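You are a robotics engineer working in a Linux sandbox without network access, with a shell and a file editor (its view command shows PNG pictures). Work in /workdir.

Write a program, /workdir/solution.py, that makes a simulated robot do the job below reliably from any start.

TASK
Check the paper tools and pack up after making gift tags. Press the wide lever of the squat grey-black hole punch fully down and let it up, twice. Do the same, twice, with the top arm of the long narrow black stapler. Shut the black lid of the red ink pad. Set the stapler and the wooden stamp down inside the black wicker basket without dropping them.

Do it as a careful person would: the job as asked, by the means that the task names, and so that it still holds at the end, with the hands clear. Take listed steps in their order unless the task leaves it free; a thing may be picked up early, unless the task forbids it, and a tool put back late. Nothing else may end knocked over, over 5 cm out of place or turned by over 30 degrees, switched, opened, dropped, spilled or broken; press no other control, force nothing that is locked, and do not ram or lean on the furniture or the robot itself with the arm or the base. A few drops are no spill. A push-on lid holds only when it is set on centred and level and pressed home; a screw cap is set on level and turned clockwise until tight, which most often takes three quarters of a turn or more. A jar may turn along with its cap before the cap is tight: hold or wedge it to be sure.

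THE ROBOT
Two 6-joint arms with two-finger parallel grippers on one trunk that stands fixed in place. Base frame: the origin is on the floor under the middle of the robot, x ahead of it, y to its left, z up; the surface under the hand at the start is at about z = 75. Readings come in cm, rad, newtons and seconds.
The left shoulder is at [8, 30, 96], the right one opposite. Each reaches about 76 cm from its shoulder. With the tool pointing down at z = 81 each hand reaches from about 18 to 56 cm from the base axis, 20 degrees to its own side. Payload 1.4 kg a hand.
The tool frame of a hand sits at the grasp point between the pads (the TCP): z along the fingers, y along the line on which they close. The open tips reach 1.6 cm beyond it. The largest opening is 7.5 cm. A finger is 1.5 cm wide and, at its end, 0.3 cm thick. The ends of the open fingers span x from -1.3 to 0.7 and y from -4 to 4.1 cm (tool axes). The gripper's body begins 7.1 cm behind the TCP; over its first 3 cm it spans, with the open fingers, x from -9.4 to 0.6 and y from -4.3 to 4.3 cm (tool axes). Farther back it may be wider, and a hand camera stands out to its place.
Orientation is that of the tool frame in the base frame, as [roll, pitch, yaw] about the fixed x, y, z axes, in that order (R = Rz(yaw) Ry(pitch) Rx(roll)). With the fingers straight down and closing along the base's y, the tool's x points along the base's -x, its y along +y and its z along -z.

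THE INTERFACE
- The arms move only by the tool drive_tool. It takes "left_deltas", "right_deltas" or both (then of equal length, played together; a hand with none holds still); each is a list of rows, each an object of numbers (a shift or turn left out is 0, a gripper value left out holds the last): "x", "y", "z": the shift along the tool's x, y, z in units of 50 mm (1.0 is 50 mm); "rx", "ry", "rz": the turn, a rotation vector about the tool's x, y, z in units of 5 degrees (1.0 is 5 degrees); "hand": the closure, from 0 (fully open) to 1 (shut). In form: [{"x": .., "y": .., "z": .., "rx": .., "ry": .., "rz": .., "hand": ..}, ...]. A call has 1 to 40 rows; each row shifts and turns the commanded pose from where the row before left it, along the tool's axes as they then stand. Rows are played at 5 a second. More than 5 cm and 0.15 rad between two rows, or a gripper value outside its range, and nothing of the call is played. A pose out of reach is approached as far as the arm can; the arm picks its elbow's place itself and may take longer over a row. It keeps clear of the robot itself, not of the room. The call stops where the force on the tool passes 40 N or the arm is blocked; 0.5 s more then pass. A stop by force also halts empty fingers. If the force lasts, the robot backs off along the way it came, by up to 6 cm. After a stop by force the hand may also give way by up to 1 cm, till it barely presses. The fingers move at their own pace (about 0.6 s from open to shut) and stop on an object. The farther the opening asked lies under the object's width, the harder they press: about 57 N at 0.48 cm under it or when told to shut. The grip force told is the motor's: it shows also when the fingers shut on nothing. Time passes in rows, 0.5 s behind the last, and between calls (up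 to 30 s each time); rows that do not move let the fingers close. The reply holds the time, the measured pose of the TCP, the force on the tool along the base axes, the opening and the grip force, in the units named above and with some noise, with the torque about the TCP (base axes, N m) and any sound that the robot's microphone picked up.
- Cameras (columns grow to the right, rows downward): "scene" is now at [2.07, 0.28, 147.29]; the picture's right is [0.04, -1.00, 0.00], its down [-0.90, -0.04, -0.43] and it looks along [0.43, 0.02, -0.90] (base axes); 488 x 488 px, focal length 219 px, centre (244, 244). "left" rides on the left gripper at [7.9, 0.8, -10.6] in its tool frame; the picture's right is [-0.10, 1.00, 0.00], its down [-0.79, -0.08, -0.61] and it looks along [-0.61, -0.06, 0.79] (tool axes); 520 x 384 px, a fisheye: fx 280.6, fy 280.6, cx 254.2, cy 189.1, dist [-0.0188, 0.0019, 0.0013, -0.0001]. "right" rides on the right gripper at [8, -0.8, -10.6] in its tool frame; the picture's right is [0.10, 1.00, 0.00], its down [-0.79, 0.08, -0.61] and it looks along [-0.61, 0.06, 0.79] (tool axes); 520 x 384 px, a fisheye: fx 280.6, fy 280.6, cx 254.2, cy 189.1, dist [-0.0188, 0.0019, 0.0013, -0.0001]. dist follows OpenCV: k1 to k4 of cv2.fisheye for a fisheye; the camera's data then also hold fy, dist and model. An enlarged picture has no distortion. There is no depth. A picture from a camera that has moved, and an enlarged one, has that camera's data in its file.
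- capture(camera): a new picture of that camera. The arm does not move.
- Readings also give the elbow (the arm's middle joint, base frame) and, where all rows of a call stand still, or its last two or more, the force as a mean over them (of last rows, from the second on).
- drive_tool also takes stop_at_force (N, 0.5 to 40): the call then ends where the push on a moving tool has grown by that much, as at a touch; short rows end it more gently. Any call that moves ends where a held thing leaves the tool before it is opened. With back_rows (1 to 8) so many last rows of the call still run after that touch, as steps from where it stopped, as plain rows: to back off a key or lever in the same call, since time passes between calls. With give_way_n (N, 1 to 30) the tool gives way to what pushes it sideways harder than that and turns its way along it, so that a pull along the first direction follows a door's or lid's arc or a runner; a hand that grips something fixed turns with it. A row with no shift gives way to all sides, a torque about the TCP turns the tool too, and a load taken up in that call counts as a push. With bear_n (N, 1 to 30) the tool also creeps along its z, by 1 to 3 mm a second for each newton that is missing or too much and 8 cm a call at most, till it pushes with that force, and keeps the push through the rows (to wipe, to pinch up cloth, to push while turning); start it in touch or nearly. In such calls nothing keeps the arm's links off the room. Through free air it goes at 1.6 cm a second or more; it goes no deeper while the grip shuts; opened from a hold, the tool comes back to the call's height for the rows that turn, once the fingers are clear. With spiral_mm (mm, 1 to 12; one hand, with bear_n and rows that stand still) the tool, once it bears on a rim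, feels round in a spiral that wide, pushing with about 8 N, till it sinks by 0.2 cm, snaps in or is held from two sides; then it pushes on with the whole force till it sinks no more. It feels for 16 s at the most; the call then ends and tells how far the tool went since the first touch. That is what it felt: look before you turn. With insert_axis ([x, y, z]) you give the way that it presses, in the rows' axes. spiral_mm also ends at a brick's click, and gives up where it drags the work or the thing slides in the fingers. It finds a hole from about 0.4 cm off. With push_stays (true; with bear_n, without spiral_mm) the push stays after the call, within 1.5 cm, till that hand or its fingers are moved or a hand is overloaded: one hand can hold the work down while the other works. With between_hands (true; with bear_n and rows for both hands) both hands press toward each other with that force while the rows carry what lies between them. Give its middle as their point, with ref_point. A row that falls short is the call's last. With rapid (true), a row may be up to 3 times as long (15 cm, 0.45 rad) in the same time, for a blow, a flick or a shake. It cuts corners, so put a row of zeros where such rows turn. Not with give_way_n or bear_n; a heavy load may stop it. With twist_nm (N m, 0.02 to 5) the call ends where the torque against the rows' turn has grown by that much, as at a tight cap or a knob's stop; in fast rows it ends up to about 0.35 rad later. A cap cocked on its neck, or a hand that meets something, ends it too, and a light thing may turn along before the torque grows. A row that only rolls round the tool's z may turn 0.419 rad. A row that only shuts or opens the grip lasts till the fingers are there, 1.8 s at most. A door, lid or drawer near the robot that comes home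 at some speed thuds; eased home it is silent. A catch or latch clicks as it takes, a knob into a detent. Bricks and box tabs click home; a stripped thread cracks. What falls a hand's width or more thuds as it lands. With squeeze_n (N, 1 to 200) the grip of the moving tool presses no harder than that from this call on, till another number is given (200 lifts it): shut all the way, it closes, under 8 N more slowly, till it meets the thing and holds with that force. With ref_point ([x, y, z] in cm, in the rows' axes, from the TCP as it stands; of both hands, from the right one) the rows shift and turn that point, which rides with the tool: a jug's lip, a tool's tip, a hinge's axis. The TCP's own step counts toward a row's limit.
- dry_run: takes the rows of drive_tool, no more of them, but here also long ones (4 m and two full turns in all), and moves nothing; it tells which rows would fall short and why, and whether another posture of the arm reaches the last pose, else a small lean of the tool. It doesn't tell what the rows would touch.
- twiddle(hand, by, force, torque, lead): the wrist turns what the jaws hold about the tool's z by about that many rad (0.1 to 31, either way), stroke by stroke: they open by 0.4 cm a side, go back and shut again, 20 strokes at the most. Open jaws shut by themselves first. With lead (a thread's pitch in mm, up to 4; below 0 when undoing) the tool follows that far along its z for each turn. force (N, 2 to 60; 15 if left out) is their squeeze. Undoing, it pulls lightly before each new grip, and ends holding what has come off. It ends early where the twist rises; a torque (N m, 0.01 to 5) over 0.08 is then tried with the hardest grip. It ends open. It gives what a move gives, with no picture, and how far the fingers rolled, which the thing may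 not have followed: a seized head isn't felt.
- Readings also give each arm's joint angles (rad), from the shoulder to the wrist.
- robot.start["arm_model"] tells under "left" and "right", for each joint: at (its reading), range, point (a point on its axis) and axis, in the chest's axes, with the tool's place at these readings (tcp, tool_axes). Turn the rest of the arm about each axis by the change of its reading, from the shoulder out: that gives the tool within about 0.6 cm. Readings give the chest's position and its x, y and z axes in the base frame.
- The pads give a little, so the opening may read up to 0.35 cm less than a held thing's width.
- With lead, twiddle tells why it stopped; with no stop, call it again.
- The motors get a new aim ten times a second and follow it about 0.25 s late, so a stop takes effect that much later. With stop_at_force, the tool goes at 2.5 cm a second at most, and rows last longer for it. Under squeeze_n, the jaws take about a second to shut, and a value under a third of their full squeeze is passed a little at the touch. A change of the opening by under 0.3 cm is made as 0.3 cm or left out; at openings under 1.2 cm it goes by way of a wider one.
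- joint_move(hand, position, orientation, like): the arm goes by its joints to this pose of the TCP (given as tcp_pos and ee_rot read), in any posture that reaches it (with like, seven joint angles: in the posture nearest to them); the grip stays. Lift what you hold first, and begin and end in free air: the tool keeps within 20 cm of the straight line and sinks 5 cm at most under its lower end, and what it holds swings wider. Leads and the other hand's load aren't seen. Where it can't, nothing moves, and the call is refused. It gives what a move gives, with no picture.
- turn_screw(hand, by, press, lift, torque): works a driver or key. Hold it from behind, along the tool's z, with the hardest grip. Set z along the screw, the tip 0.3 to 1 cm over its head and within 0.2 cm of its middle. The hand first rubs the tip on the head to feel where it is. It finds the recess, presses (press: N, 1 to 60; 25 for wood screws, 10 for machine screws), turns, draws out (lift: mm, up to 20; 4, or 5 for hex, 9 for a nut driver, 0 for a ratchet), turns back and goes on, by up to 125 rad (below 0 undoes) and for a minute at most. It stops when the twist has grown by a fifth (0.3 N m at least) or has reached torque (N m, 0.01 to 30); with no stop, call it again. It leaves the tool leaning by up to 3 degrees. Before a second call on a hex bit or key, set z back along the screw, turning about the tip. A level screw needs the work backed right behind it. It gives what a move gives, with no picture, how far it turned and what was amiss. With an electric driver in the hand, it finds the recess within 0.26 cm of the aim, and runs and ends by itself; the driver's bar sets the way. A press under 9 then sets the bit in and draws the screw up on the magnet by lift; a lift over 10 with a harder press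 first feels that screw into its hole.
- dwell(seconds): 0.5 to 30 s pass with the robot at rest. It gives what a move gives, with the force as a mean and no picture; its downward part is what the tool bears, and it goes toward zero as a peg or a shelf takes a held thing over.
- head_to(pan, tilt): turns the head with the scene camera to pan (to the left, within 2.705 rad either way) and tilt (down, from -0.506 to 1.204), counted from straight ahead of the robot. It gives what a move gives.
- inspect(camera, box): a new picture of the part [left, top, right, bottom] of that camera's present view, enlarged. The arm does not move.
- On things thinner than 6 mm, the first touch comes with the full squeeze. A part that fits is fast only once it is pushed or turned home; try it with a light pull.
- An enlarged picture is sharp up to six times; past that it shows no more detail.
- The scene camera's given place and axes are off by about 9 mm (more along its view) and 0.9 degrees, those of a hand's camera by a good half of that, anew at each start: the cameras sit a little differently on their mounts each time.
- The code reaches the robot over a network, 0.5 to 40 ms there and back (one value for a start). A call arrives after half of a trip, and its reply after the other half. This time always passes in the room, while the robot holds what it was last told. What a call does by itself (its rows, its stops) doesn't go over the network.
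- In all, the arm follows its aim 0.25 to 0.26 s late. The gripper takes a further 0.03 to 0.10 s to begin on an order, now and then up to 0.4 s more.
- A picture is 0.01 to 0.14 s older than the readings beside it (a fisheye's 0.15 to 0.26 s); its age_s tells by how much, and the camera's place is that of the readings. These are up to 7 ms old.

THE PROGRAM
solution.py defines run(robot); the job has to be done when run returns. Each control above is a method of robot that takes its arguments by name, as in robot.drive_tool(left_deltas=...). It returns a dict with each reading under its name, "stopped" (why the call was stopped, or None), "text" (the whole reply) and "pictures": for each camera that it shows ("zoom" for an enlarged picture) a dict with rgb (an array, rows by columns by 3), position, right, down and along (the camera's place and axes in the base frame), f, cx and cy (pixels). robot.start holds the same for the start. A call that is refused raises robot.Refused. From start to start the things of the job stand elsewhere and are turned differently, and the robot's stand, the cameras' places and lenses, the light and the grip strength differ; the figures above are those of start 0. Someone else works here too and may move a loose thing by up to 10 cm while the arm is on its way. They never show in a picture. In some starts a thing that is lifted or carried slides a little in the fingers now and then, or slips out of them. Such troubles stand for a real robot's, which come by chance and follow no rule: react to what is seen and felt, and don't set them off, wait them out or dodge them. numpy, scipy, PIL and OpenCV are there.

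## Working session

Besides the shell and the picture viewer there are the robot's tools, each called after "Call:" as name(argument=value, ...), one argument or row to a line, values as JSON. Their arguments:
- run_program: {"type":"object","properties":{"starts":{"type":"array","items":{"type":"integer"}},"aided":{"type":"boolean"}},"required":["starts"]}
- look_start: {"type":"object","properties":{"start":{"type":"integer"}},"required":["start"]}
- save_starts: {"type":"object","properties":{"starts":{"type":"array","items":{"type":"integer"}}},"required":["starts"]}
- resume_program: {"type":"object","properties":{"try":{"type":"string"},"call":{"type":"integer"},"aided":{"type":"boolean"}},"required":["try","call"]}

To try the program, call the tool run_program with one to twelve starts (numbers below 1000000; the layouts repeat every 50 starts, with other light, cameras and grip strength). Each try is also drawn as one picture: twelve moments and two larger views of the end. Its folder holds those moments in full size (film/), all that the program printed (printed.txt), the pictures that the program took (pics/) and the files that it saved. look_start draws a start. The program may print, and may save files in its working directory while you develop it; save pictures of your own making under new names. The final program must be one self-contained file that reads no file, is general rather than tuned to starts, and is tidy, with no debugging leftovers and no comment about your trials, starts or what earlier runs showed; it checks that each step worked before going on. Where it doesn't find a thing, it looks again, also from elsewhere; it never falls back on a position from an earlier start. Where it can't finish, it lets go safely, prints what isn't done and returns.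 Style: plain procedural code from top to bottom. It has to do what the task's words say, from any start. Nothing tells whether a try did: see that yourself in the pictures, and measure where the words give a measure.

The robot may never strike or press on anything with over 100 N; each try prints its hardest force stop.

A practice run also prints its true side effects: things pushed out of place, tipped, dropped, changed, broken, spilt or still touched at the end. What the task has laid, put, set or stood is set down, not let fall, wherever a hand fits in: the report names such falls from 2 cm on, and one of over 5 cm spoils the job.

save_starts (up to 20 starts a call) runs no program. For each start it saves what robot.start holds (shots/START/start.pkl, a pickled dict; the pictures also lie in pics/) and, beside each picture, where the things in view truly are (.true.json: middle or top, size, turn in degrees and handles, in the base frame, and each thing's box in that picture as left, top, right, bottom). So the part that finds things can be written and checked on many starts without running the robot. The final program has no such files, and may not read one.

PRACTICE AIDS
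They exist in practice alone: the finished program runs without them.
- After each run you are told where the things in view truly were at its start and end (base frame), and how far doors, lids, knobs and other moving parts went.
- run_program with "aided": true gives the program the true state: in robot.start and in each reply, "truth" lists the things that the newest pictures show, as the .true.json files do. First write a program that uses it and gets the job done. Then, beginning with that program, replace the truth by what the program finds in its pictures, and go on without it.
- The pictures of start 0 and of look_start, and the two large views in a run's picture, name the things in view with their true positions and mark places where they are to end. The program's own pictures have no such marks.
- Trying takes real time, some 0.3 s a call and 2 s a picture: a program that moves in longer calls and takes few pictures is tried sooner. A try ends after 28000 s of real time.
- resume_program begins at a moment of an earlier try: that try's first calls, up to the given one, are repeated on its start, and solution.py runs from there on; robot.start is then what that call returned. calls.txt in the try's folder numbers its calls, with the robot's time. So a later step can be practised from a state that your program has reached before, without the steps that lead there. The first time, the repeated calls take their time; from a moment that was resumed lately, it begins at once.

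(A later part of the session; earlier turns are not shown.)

Call:
run_program(
  starts=[482,483,484,485,486,487,488],
)

```text
start 482: the program ran to its end; ended at 314 s after 163 calls; force stops 0; side effects: none; picture: runs/052_start482/film.png
truly, at the start (base frame, cm): hole punch lever middle [38.0, -20.0, 80.8], turned to -0.0 degrees (shut 0.0, open 16.0); stapler arm middle [38.0, -2.6, 79.1], turned to -0.0 degrees (shut 0.0, open 9.0); ink pad lid middle [56.9, -24.0, 79.4], turned to 100.0 degrees (shut 0.0, open 180.0); stapler middle [38.1, -2.5, 76.6], turned -151.0 degrees; boo basket middle [44.8, 28.2, 84.6], turned 90.0 degrees; boo stamp middle [59.3, -6.7, 78.6], turned 155.0 degrees; hole punch middle [37.0, -20.0, 76.9], turned 90.0 degrees; ink pad middle [52.0, -24.0, 75.7], turned -90.0 degrees; pouch of peanut butter cups middle [65.5, -42.5, 84.7], turned -112.0 degrees; wooden gift tag middle [40.0, 60.0, 75.2], turned -90.0 degrees; wooden gift tag middle [60.0, 60.0, 75.2], turned -90.0 degrees; tumbler lid middle [63.5, -61.5, 92.0], turned -80.0 degrees; halloween tumbler middle [63.5, -61.5, 83.6], turned -80.0 degrees; bath bomb box flap middle [77.3, -17.2, 80.3], turned to 0.0 degrees (shut 0.0, open 150.0); black bath bomb box middle [74.8, -4.8, 80.4], turned -79.0 degrees; straw middle [55.8, -70.0, 75.4], turned -87.0 degrees
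truly, at the end (base frame, cm): hole punch lever middle [38.0, -20.0, 80.8], turned to -0.0 degrees (shut 0.0, open 16.0); stapler arm middle [43.0, 31.3, 79.7], turned to -0.0 degrees (shut 0.0, open 9.0); ink pad lid middle [51.9, -24.0, 76.7], turned to -0.0 degrees (shut 0.0, open 180.0); stapler middle [43.0, 31.4, 77.2], turned -91.0 degrees; boo basket middle [44.8, 28.2, 84.6], turned 90.0 degrees; boo stamp middle [43.2, 17.7, 79.2], turned 77.0 degrees; wooden gift tag middle [40.0, 60.0, 75.2], turned -90.0 degrees; tumbler lid middle [63.5, -61.5, 92.0], turned -80.0 degrees; hole punch middle [37.0, -20.0, 76.9], turned 90.0 degrees; halloween tumbler middle [63.5, -61.5, 83.6], turned -80.0 degrees; wooden gift tag middle [60.0, 60.0, 75.2], turned -90.0 degrees; pouch of peanut butter cups middle [65.5, -42.5, 84.7], turned -112.0 degrees; straw middle [55.8, -70.0, 75.4], turned -87.0 degrees; ink pad middle [51.9, -24.0, 75.7], turned -90.0 degrees
truly, parts that move: hole punch lever turns from 0 (shut) to 16 (open) degrees: -0 at the start, -0 to 16 on the way, -0 at the end; stapler arm turns from 0 (shut) to 9 (open) degrees: -0 at the start, -0 to 9 on the way, -0 at the end; ink pad lid turns from 0 (shut) to 180 (open) degrees: 100 at the start, -0 to 100 on the way, -0 at the end; bath bomb box flap turns from 0 (shut) to 150 (open) degrees: 0 at the start, 0 to 0 on the way, 0 at the end
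All done.

start 483: the program ran to its end; ended at 356 s after 187 calls; force stops 0; side effects: none; picture: runs/052_start483/film.png
truly, at the start (base frame, cm): hole punch lever middle [43.0, -20.0, 80.8], turned to -0.0 degrees (shut 0.0, open 16.0); stapler arm middle [41.4, -0.7, 79.1], turned to -0.0 degrees (shut 0.0, open 9.0); ink pad lid middle [61.9, -24.0, 79.4], turned to 100.0 degrees (shut 0.0, open 180.0); stapler middle [41.5, -0.8, 76.6], turned 146.0 degrees; boo basket middle [48.4, 26.4, 84.6], turned -86.0 degrees; boo stamp middle [63.5, -1.7, 78.6], turned 161.0 degrees; hole punch middle [42.0, -20.0, 76.9], turned 90.0 degrees; ink pad middle [57.0, -24.0, 75.7], turned -90.0 degrees; wooden gift tag middle [45.0, 60.0, 75.2], turned -90.0 degrees; pouch of peanut butter cups middle [70.5, -42.5, 84.7], turned -112.0 degrees; wooden gift tag middle [65.0, 60.0, 75.2], turned -90.0 degrees; tumbler lid middle [68.5, -61.5, 92.0], turned -80.0 degrees; halloween tumbler middle [68.5, -61.5, 83.6], turned -80.0 degrees
truly, at the end (base frame, cm): hole punch lever middle [43.0, -20.0, 80.8], turned to -0.0 degrees (shut 0.0, open 16.0); stapler arm middle [49.3, 22.2, 79.7], turned to -0.0 degrees (shut 0.0, open 9.0); ink pad lid middle [56.9, -24.0, 76.7], turned to -0.0 degrees (shut 0.0, open 180.0); stapler middle [49.4, 22.1, 77.2], turned 116.0 degrees; boo basket middle [48.7, 26.2, 84.6], turned -85.0 degrees; boo stamp middle [54.0, 33.3, 79.2], turned -156.0 degrees; wooden gift tag middle [45.0, 60.0, 75.2], turned -90.0 degrees; hole punch middle [42.0, -20.0, 76.9], turned 90.0 degrees; tumbler lid middle [68.5, -61.5, 92.0], turned -80.0 degrees
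truly, parts that move: hole punch lever turns from 0 (shut) to 16 (open) degrees: -0 at the start, -0 to 16 on the way, -0 at the end; stapler arm turns from 0 (shut) to 9 (open) degrees: -0 at the start, -0 to 9 on the way, -0 at the end; ink pad lid turns from 0 (shut) to 180 (open) degrees: 100 at the start, -0 to 100 on the way, -0 at the end; bath bomb box flap turns from 0 (shut) to 150 (open) degrees: 0 at the start, 0 to 0 on the way, 0 at the end
All done.

start 484: the program ran to its end; ended at 356 s after 183 calls; force stops 0; side effects: none; picture: runs/052_start484/film.png
truly, at the start (base frame, cm): hole punch lever middle [48.0, -10.0, 80.8], turned to -0.0 degrees (shut 0.0, open 16.0); stapler arm middle [51.2, 4.1, 79.1], turned to -0.0 degrees (shut 0.0, open 9.0); ink pad lid middle [66.9, -14.0, 79.4], turned to 100.0 degrees (shut 0.0, open 180.0); stapler middle [51.3, 4.1, 76.6], turned 168.0 degrees; boo basket middle [56.3, 39.1, 84.6], turned -1.0 degrees; boo stamp middle [67.4, 17.4, 78.6], turned 110.0 degrees; hole punch middle [47.0, -10.0, 76.9], turned 90.0 degrees; ink pad middle [62.0, -14.0, 75.7], turned -90.0 degrees; pouch of peanut butter cups middle [75.5, -32.5, 84.7], turned -112.0 degrees; tumbler lid middle [73.5, -51.5, 92.0], turned -80.0 degrees; halloween tumbler middle [73.5, -51.5, 83.6], turned -80.0 degrees; straw middle [65.8, -60.0, 75.4], turned -87.0 degrees
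truly, at the end (base frame, cm): hole punch lever middle [48.0, -10.0, 80.8], turned to -0.0 degrees (shut 0.0, open 16.0); stapler arm middle [61.6, 35.7, 79.7], turned to -0.0 degrees (shut 0.0, open 9.0); ink pad lid middle [61.8, -14.1, 76.7], turned to -0.0 degrees (shut 0.0, open 180.0); stapler middle [61.8, 35.7, 77.2], turned 168.0 degrees; boo basket middle [56.5, 39.1, 84.6], turned -1.0 degrees; boo stamp middle [68.1, 41.6, 79.2], turned 110.0 degrees; wooden gift tag middle [50.0, 70.0, 75.2], turned -90.0 degrees
truly, parts that move: hole punch lever turns from 0 (shut) to 16 (open) degrees: -0 at the start, -0 to 16 on the way, -0 at the end; stapler arm turns from 0 (shut) to 9 (open) degrees: -0 at the start, -0 to 9 on the way, -0 at the end; ink pad lid turns from 0 (shut) to 180 (open) degrees: 100 at the start, -0 to 100 on the way, -0 at the end; bath bomb box flap turns from 0 (shut) to 150 (open) degrees: 0 at the start, 0 to 0 on the way, 0 at the end
All done.

start 485: the program ran to its end; ended at 429 s after 206 calls; force stops 0; side effects: none; picture: runs/052_start485/film.png
truly, at the start (base frame, cm): hole punch lever middle [48.0, -15.0, 80.8], turned to -0.0 degrees (shut 0.0, open 16.0); stapler arm middle [42.6, 0.7, 79.1], turned to -0.0 degrees (shut 0.0, open 9.0); ink pad lid middle [66.9, -19.0, 79.4], turned to 100.0 degrees (shut 0.0, open 180.0); stapler middle [42.7, 0.8, 76.6], turned -112.0 degrees; boo basket middle [60.0, 25.0, 84.6], turned 0.0 degrees; boo stamp middle [66.6, 6.4, 78.6], turned 61.0 degrees; hole punch middle [47.0, -15.0, 76.9], turned 90.0 degrees; ink pad middle [62.0, -19.0, 75.7], turned -90.0 degrees; pouch of peanut butter cups middle [75.5, -37.5, 84.7], turned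 -112.0 degrees; wooden gift tag middle [50.0, 65.0, 75.2], turned -90.0 degrees; halloween tumbler middle [73.5, -56.5, 83.6], turned -80.0 degrees; tumbler lid middle [73.5, -56.5, 92.0], turned -80.0 degrees
truly, at the end (base frame, cm): hole punch lever middle [48.0, -15.0, 80.8], turned to -0.0 degrees (shut 0.0, open 16.0); stapler arm middle [58.2, 24.9, 79.7], turned to -0.0 degrees (shut 0.0, open 9.0); ink pad lid middle [61.9, -19.1, 76.7], turned to -0.0 degrees (shut 0.0, open 180.0); stapler middle [58.3, 24.8, 77.2], turned 144.0 degrees; boo basket middle [60.2, 25.0, 84.6], turned 0.0 degrees; boo stamp middle [66.3, 28.9, 79.2], turned -13.0 degrees; wooden gift tag middle [50.0, 65.0, 75.2], turned -90.0 degrees
truly, parts that move: hole punch lever turns from 0 (shut) to 16 (open) degrees: -0 at the start, -0 to 16 on the way, -0 at the end; stapler arm turns from 0 (shut) to 9 (open) degrees: -0 at the start, -0 to 9 on the way, -0 at the end; ink pad lid turns from 0 (shut) to 180 (open) degrees: 100 at the start, -0 to 100 on the way, -0 at the end; bath bomb box flap turns from 0 (shut) to 150 (open) degrees: 0 at the start, 0 to 0 on the way, 0 at the end
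All done.

start 486: the program ran to its end; ended at 399 s after 197 calls; force stops 0; side effects: none; picture: runs/052_start486/film.png
truly, at the start (base frame, cm): hole punch lever middle [38.0, -10.0, 80.8], turned to -0.0 degrees (shut 0.0, open 16.0); stapler arm middle [39.4, 9.4, 79.1], turned to -0.0 degrees (shut 0.0, open 9.0); ink pad lid middle [56.9, -14.0, 79.4], turned to 100.0 degrees (shut 0.0, open 180.0); stapler middle [39.5, 9.5, 76.6], turned -147.0 degrees; boo basket middle [47.7, 40.0, 84.6], turned -5.0 degrees; boo stamp middle [55.6, -4.5, 78.6], turned 28.0 degrees; hole punch middle [37.0, -10.0, 76.9], turned 90.0 degrees; ink pad middle [52.0, -14.0, 75.7], turned -90.0 degrees; pouch of peanut butter cups middle [65.5, -32.5, 84.7], turned -112.0 degrees; tumbler lid middle [63.5, -51.5, 92.0], turned -80.0 degrees; halloween tumbler middle [63.5, -51.5, 83.6], turned -80.0 degrees; straw middle [55.8, -60.0, 75.4], turned -87.0 degrees; wooden gift tag middle [40.0, 70.0, 75.2], turned -90.0 degrees; pouch of crispy chocolates middle [80.0, -41.5, 84.5], turned -102.0 degrees; black bath bomb box middle [74.8, 5.2, 80.4], turned -79.0 degrees; bath bomb box flap middle [77.3, -7.2, 80.3], turned to 0.0 degrees (shut 0.0, open 150.0)
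truly, at the end (base frame, cm): hole punch lever middle [38.0, -10.0, 80.8], turned to -0.0 degrees (shut 0.0, open 16.0); stapler arm middle [52.1, 38.3, 79.7], turned to -0.0 degrees (shut 0.0, open 9.0); ink pad lid middle [51.9, -14.0, 76.7], turned to -0.0 degrees (shut 0.0, open 180.0); stapler middle [52.2, 38.4, 77.2], turned -177.0 degrees; boo basket middle [47.7, 40.0, 84.6], turned -5.0 degrees; boo stamp middle [42.8, 45.9, 79.2], turned 29.0 degrees; wooden gift tag middle [40.0, 70.0, 75.2], turned -90.0 degrees; tumbler lid middle [63.5, -51.5, 92.0], turned -80.0 degrees; halloween tumbler middle [63.5, -51.5, 83.6], turned -80.0 degrees; straw middle [55.8, -60.0, 75.4], turned -87.0 degrees; pouch of peanut butter cups middle [65.5, -32.5, 84.7], turned -112.0 degrees
truly, parts that move: hole punch lever turns from 0 (shut) to 16 (open) degrees: -0 at the start, -0 to 16 on the way, -0 at the end; stapler arm turns from 0 (shut) to 9 (open) degrees: -0 at the start, -0 to 9 on the way, -0 at the end; ink pad lid turns from 0 (shut) to 180 (open) degrees: 100 at the start, -0 to 100 on the way, -0 at the end; bath bomb box flap turns from 0 (shut) to 150 (open) degrees: 0 at the start, 0 to 0 on the way, 0 at the end
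All done.

start 487: the program ran to its end; ended at 433 s after 209 calls; force stops 0; side effects: none; picture: runs/052_start487/film.png
truly, at the start (base frame, cm): hole punch lever middle [43.0, -20.0, 80.8], turned to -0.0 degrees (shut 0.0, open 16.0); stapler arm middle [39.0, -5.5, 79.1], turned to -0.0 degrees (shut 0.0, open 9.0); ink pad lid middle [61.9, -24.0, 79.4], turned to 100.0 degrees (shut 0.0, open 180.0); stapler middle [39.1, -5.4, 76.6], turned -143.0 degrees; boo basket middle [55.0, 20.0, 84.6], turned 0.0 degrees; boo stamp middle [64.1, 1.2, 78.6], turned -130.0 degrees; hole punch middle [42.0, -20.0, 76.9], turned 90.0 degrees; ink pad middle [57.0, -24.0, 75.7], turned -90.0 degrees; wooden gift tag middle [45.0, 60.0, 75.2], turned -90.0 degrees; pouch of peanut butter cups middle [70.5, -42.5, 84.7], turned -112.0 degrees; wooden gift tag middle [65.0, 60.0, 75.2], turned -90.0 degrees; tumbler lid middle [68.5, -61.5, 92.0], turned -80.0 degrees; halloween tumbler middle [68.5, -61.5, 83.6], turned -80.0 degrees
truly, at the end (base frame, cm): hole punch lever middle [43.0, -20.0, 80.8], turned to -0.0 degrees (shut 0.0, open 16.0); stapler arm middle [58.4, 21.3, 79.7], turned to -0.0 degrees (shut 0.0, open 9.0); ink pad lid middle [56.7, -24.0, 76.7], turned to -0.0 degrees (shut 0.0, open 180.0); stapler middle [58.6, 21.3, 77.2], turned 173.0 degrees; boo basket middle [55.1, 20.0, 84.6], turned 0.0 degrees; boo stamp middle [46.9, 16.8, 79.2], turned 51.0 degrees; wooden gift tag middle [45.0, 60.0, 75.2], turned -90.0 degrees; hole punch middle [42.0, -20.0, 76.9], turned 90.0 degrees; tumbler lid middle [68.5, -61.5, 92.0], turned -80.0 degrees
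truly, parts that move: hole punch lever turns from 0 (shut) to 16 (open) degrees: -0 at the start, -0 to 16 on the way, -0 at the end; stapler arm turns from 0 (shut) to 9 (open) degrees: -0 at the start, -0 to 9 on the way, -0 at the end; ink pad lid turns from 0 (shut) to 180 (open) degrees: 100 at the start, -0 to 100 on the way, -0 at the end; bath bomb box flap turns from 0 (shut) to 150 (open) degrees: 0 at the start, 0 to 0 on the way, 0 at the end
All done.

start 488: the program ran to its end; ended at 349 s after 177 calls; force stops 0; side effects: none; picture: runs/052_start488/film.png
truly, at the start (base frame, cm): hole punch lever middle [43.0, -15.0, 80.8], turned to -0.0 degrees (shut 0.0, open 16.0); stapler arm middle [47.3, 1.5, 79.1], turned to -0.0 degrees (shut 0.0, open 9.0); ink pad lid middle [61.9, -19.0, 79.4], turned to 100.0 degrees (shut 0.0, open 180.0); stapler middle [47.4, 1.6, 76.6], turned -111.0 degrees; boo basket middle [50.8, 32.1, 84.6], turned 91.0 degrees; boo stamp middle [61.9, -4.5, 78.6], turned 174.0 degrees; hole punch middle [42.0, -15.0, 76.9], turned 90.0 degrees; ink pad middle [57.0, -19.0, 75.7], turned -90.0 degrees; pouch of peanut butter cups middle [70.5, -37.5, 84.7], turned -112.0 degrees; wooden gift tag middle [45.0, 65.0, 75.2], turned -90.0 degrees; tumbler lid middle [68.5, -56.5, 92.0], turned -80.0 degrees; halloween tumbler middle [68.5, -56.5, 83.6], turned -80.0 degrees; straw middle [60.8, -65.0, 75.4], turned -87.0 degrees
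truly, at the end (base frame, cm): hole punch lever middle [43.0, -15.0, 80.8], turned to -0.0 degrees (shut 0.0, open 16.0); stapler arm middle [50.4, 28.3, 79.7], turned to -0.0 degrees (shut 0.0, open 9.0); ink pad lid middle [56.9, -19.0, 76.7], turned to -0.0 degrees (shut 0.0, open 180.0); stapler middle [50.5, 28.2, 77.2], turned 114.0 degrees; boo basket middle [50.8, 32.1, 84.6], turned 91.0 degrees; boo stamp middle [52.0, 39.7, 79.2], turned -123.0 degrees; wooden gift tag middle [45.0, 65.0, 75.2], turned -90.0 degrees; tumbler lid middle [68.5, -56.5, 92.0], turned -80.0 degrees; hole punch middle [42.0, -15.0, 76.9], turned 90.0 degrees; halloween tumbler middle [68.5, -56.5, 83.6], turned -80.0 degrees; straw middle [60.8, -65.0, 75.4], turned -87.0 degrees
truly, parts that move: hole punch lever turns from 0 (shut) to 16 (open) degrees: -0 at the start, -0 to 16 on the way, -0 at the end; stapler arm turns from 0 (shut) to 9 (open) degrees: -0 at the start, -0 to 9 on the way, -0 at the end; ink pad lid turns from 0 (shut) to 180 (open) degrees: 100 at the start, -0 to 100 on the way, -0 at the end; bath bomb box flap turns from 0 (shut) to 150 (open) degrees: 0 at the start, 0 to 0 on the way, 0 at the end
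All done.
```

```bash
cd /workdir; for d in runs/048_start* runs/050_start* runs/051_start* runs/052_start*; do [ -f $d/solution.py ] && { cmp -s solution.py $d/solution.py && echo "same $(cat $d/printed.txt)" || echo "DIFFERENT $d"; }; done | sort | uniq -c; grep -c -i -E "truth|pickle|DEV HOOK" solution.py
```

```text
     37 same All done.
0
```

View /workdir/runs/051_start477/film.png

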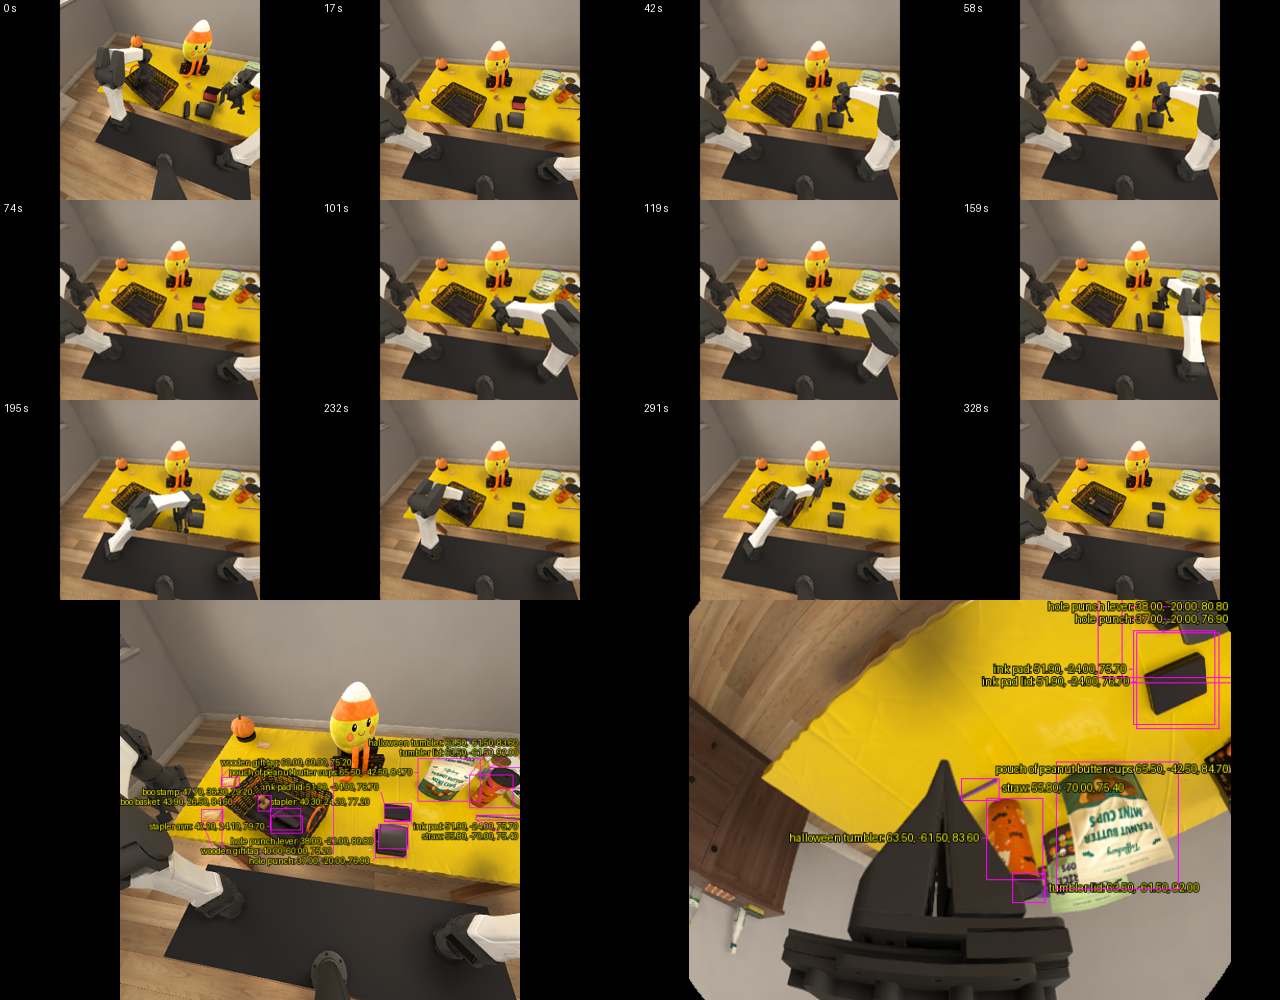

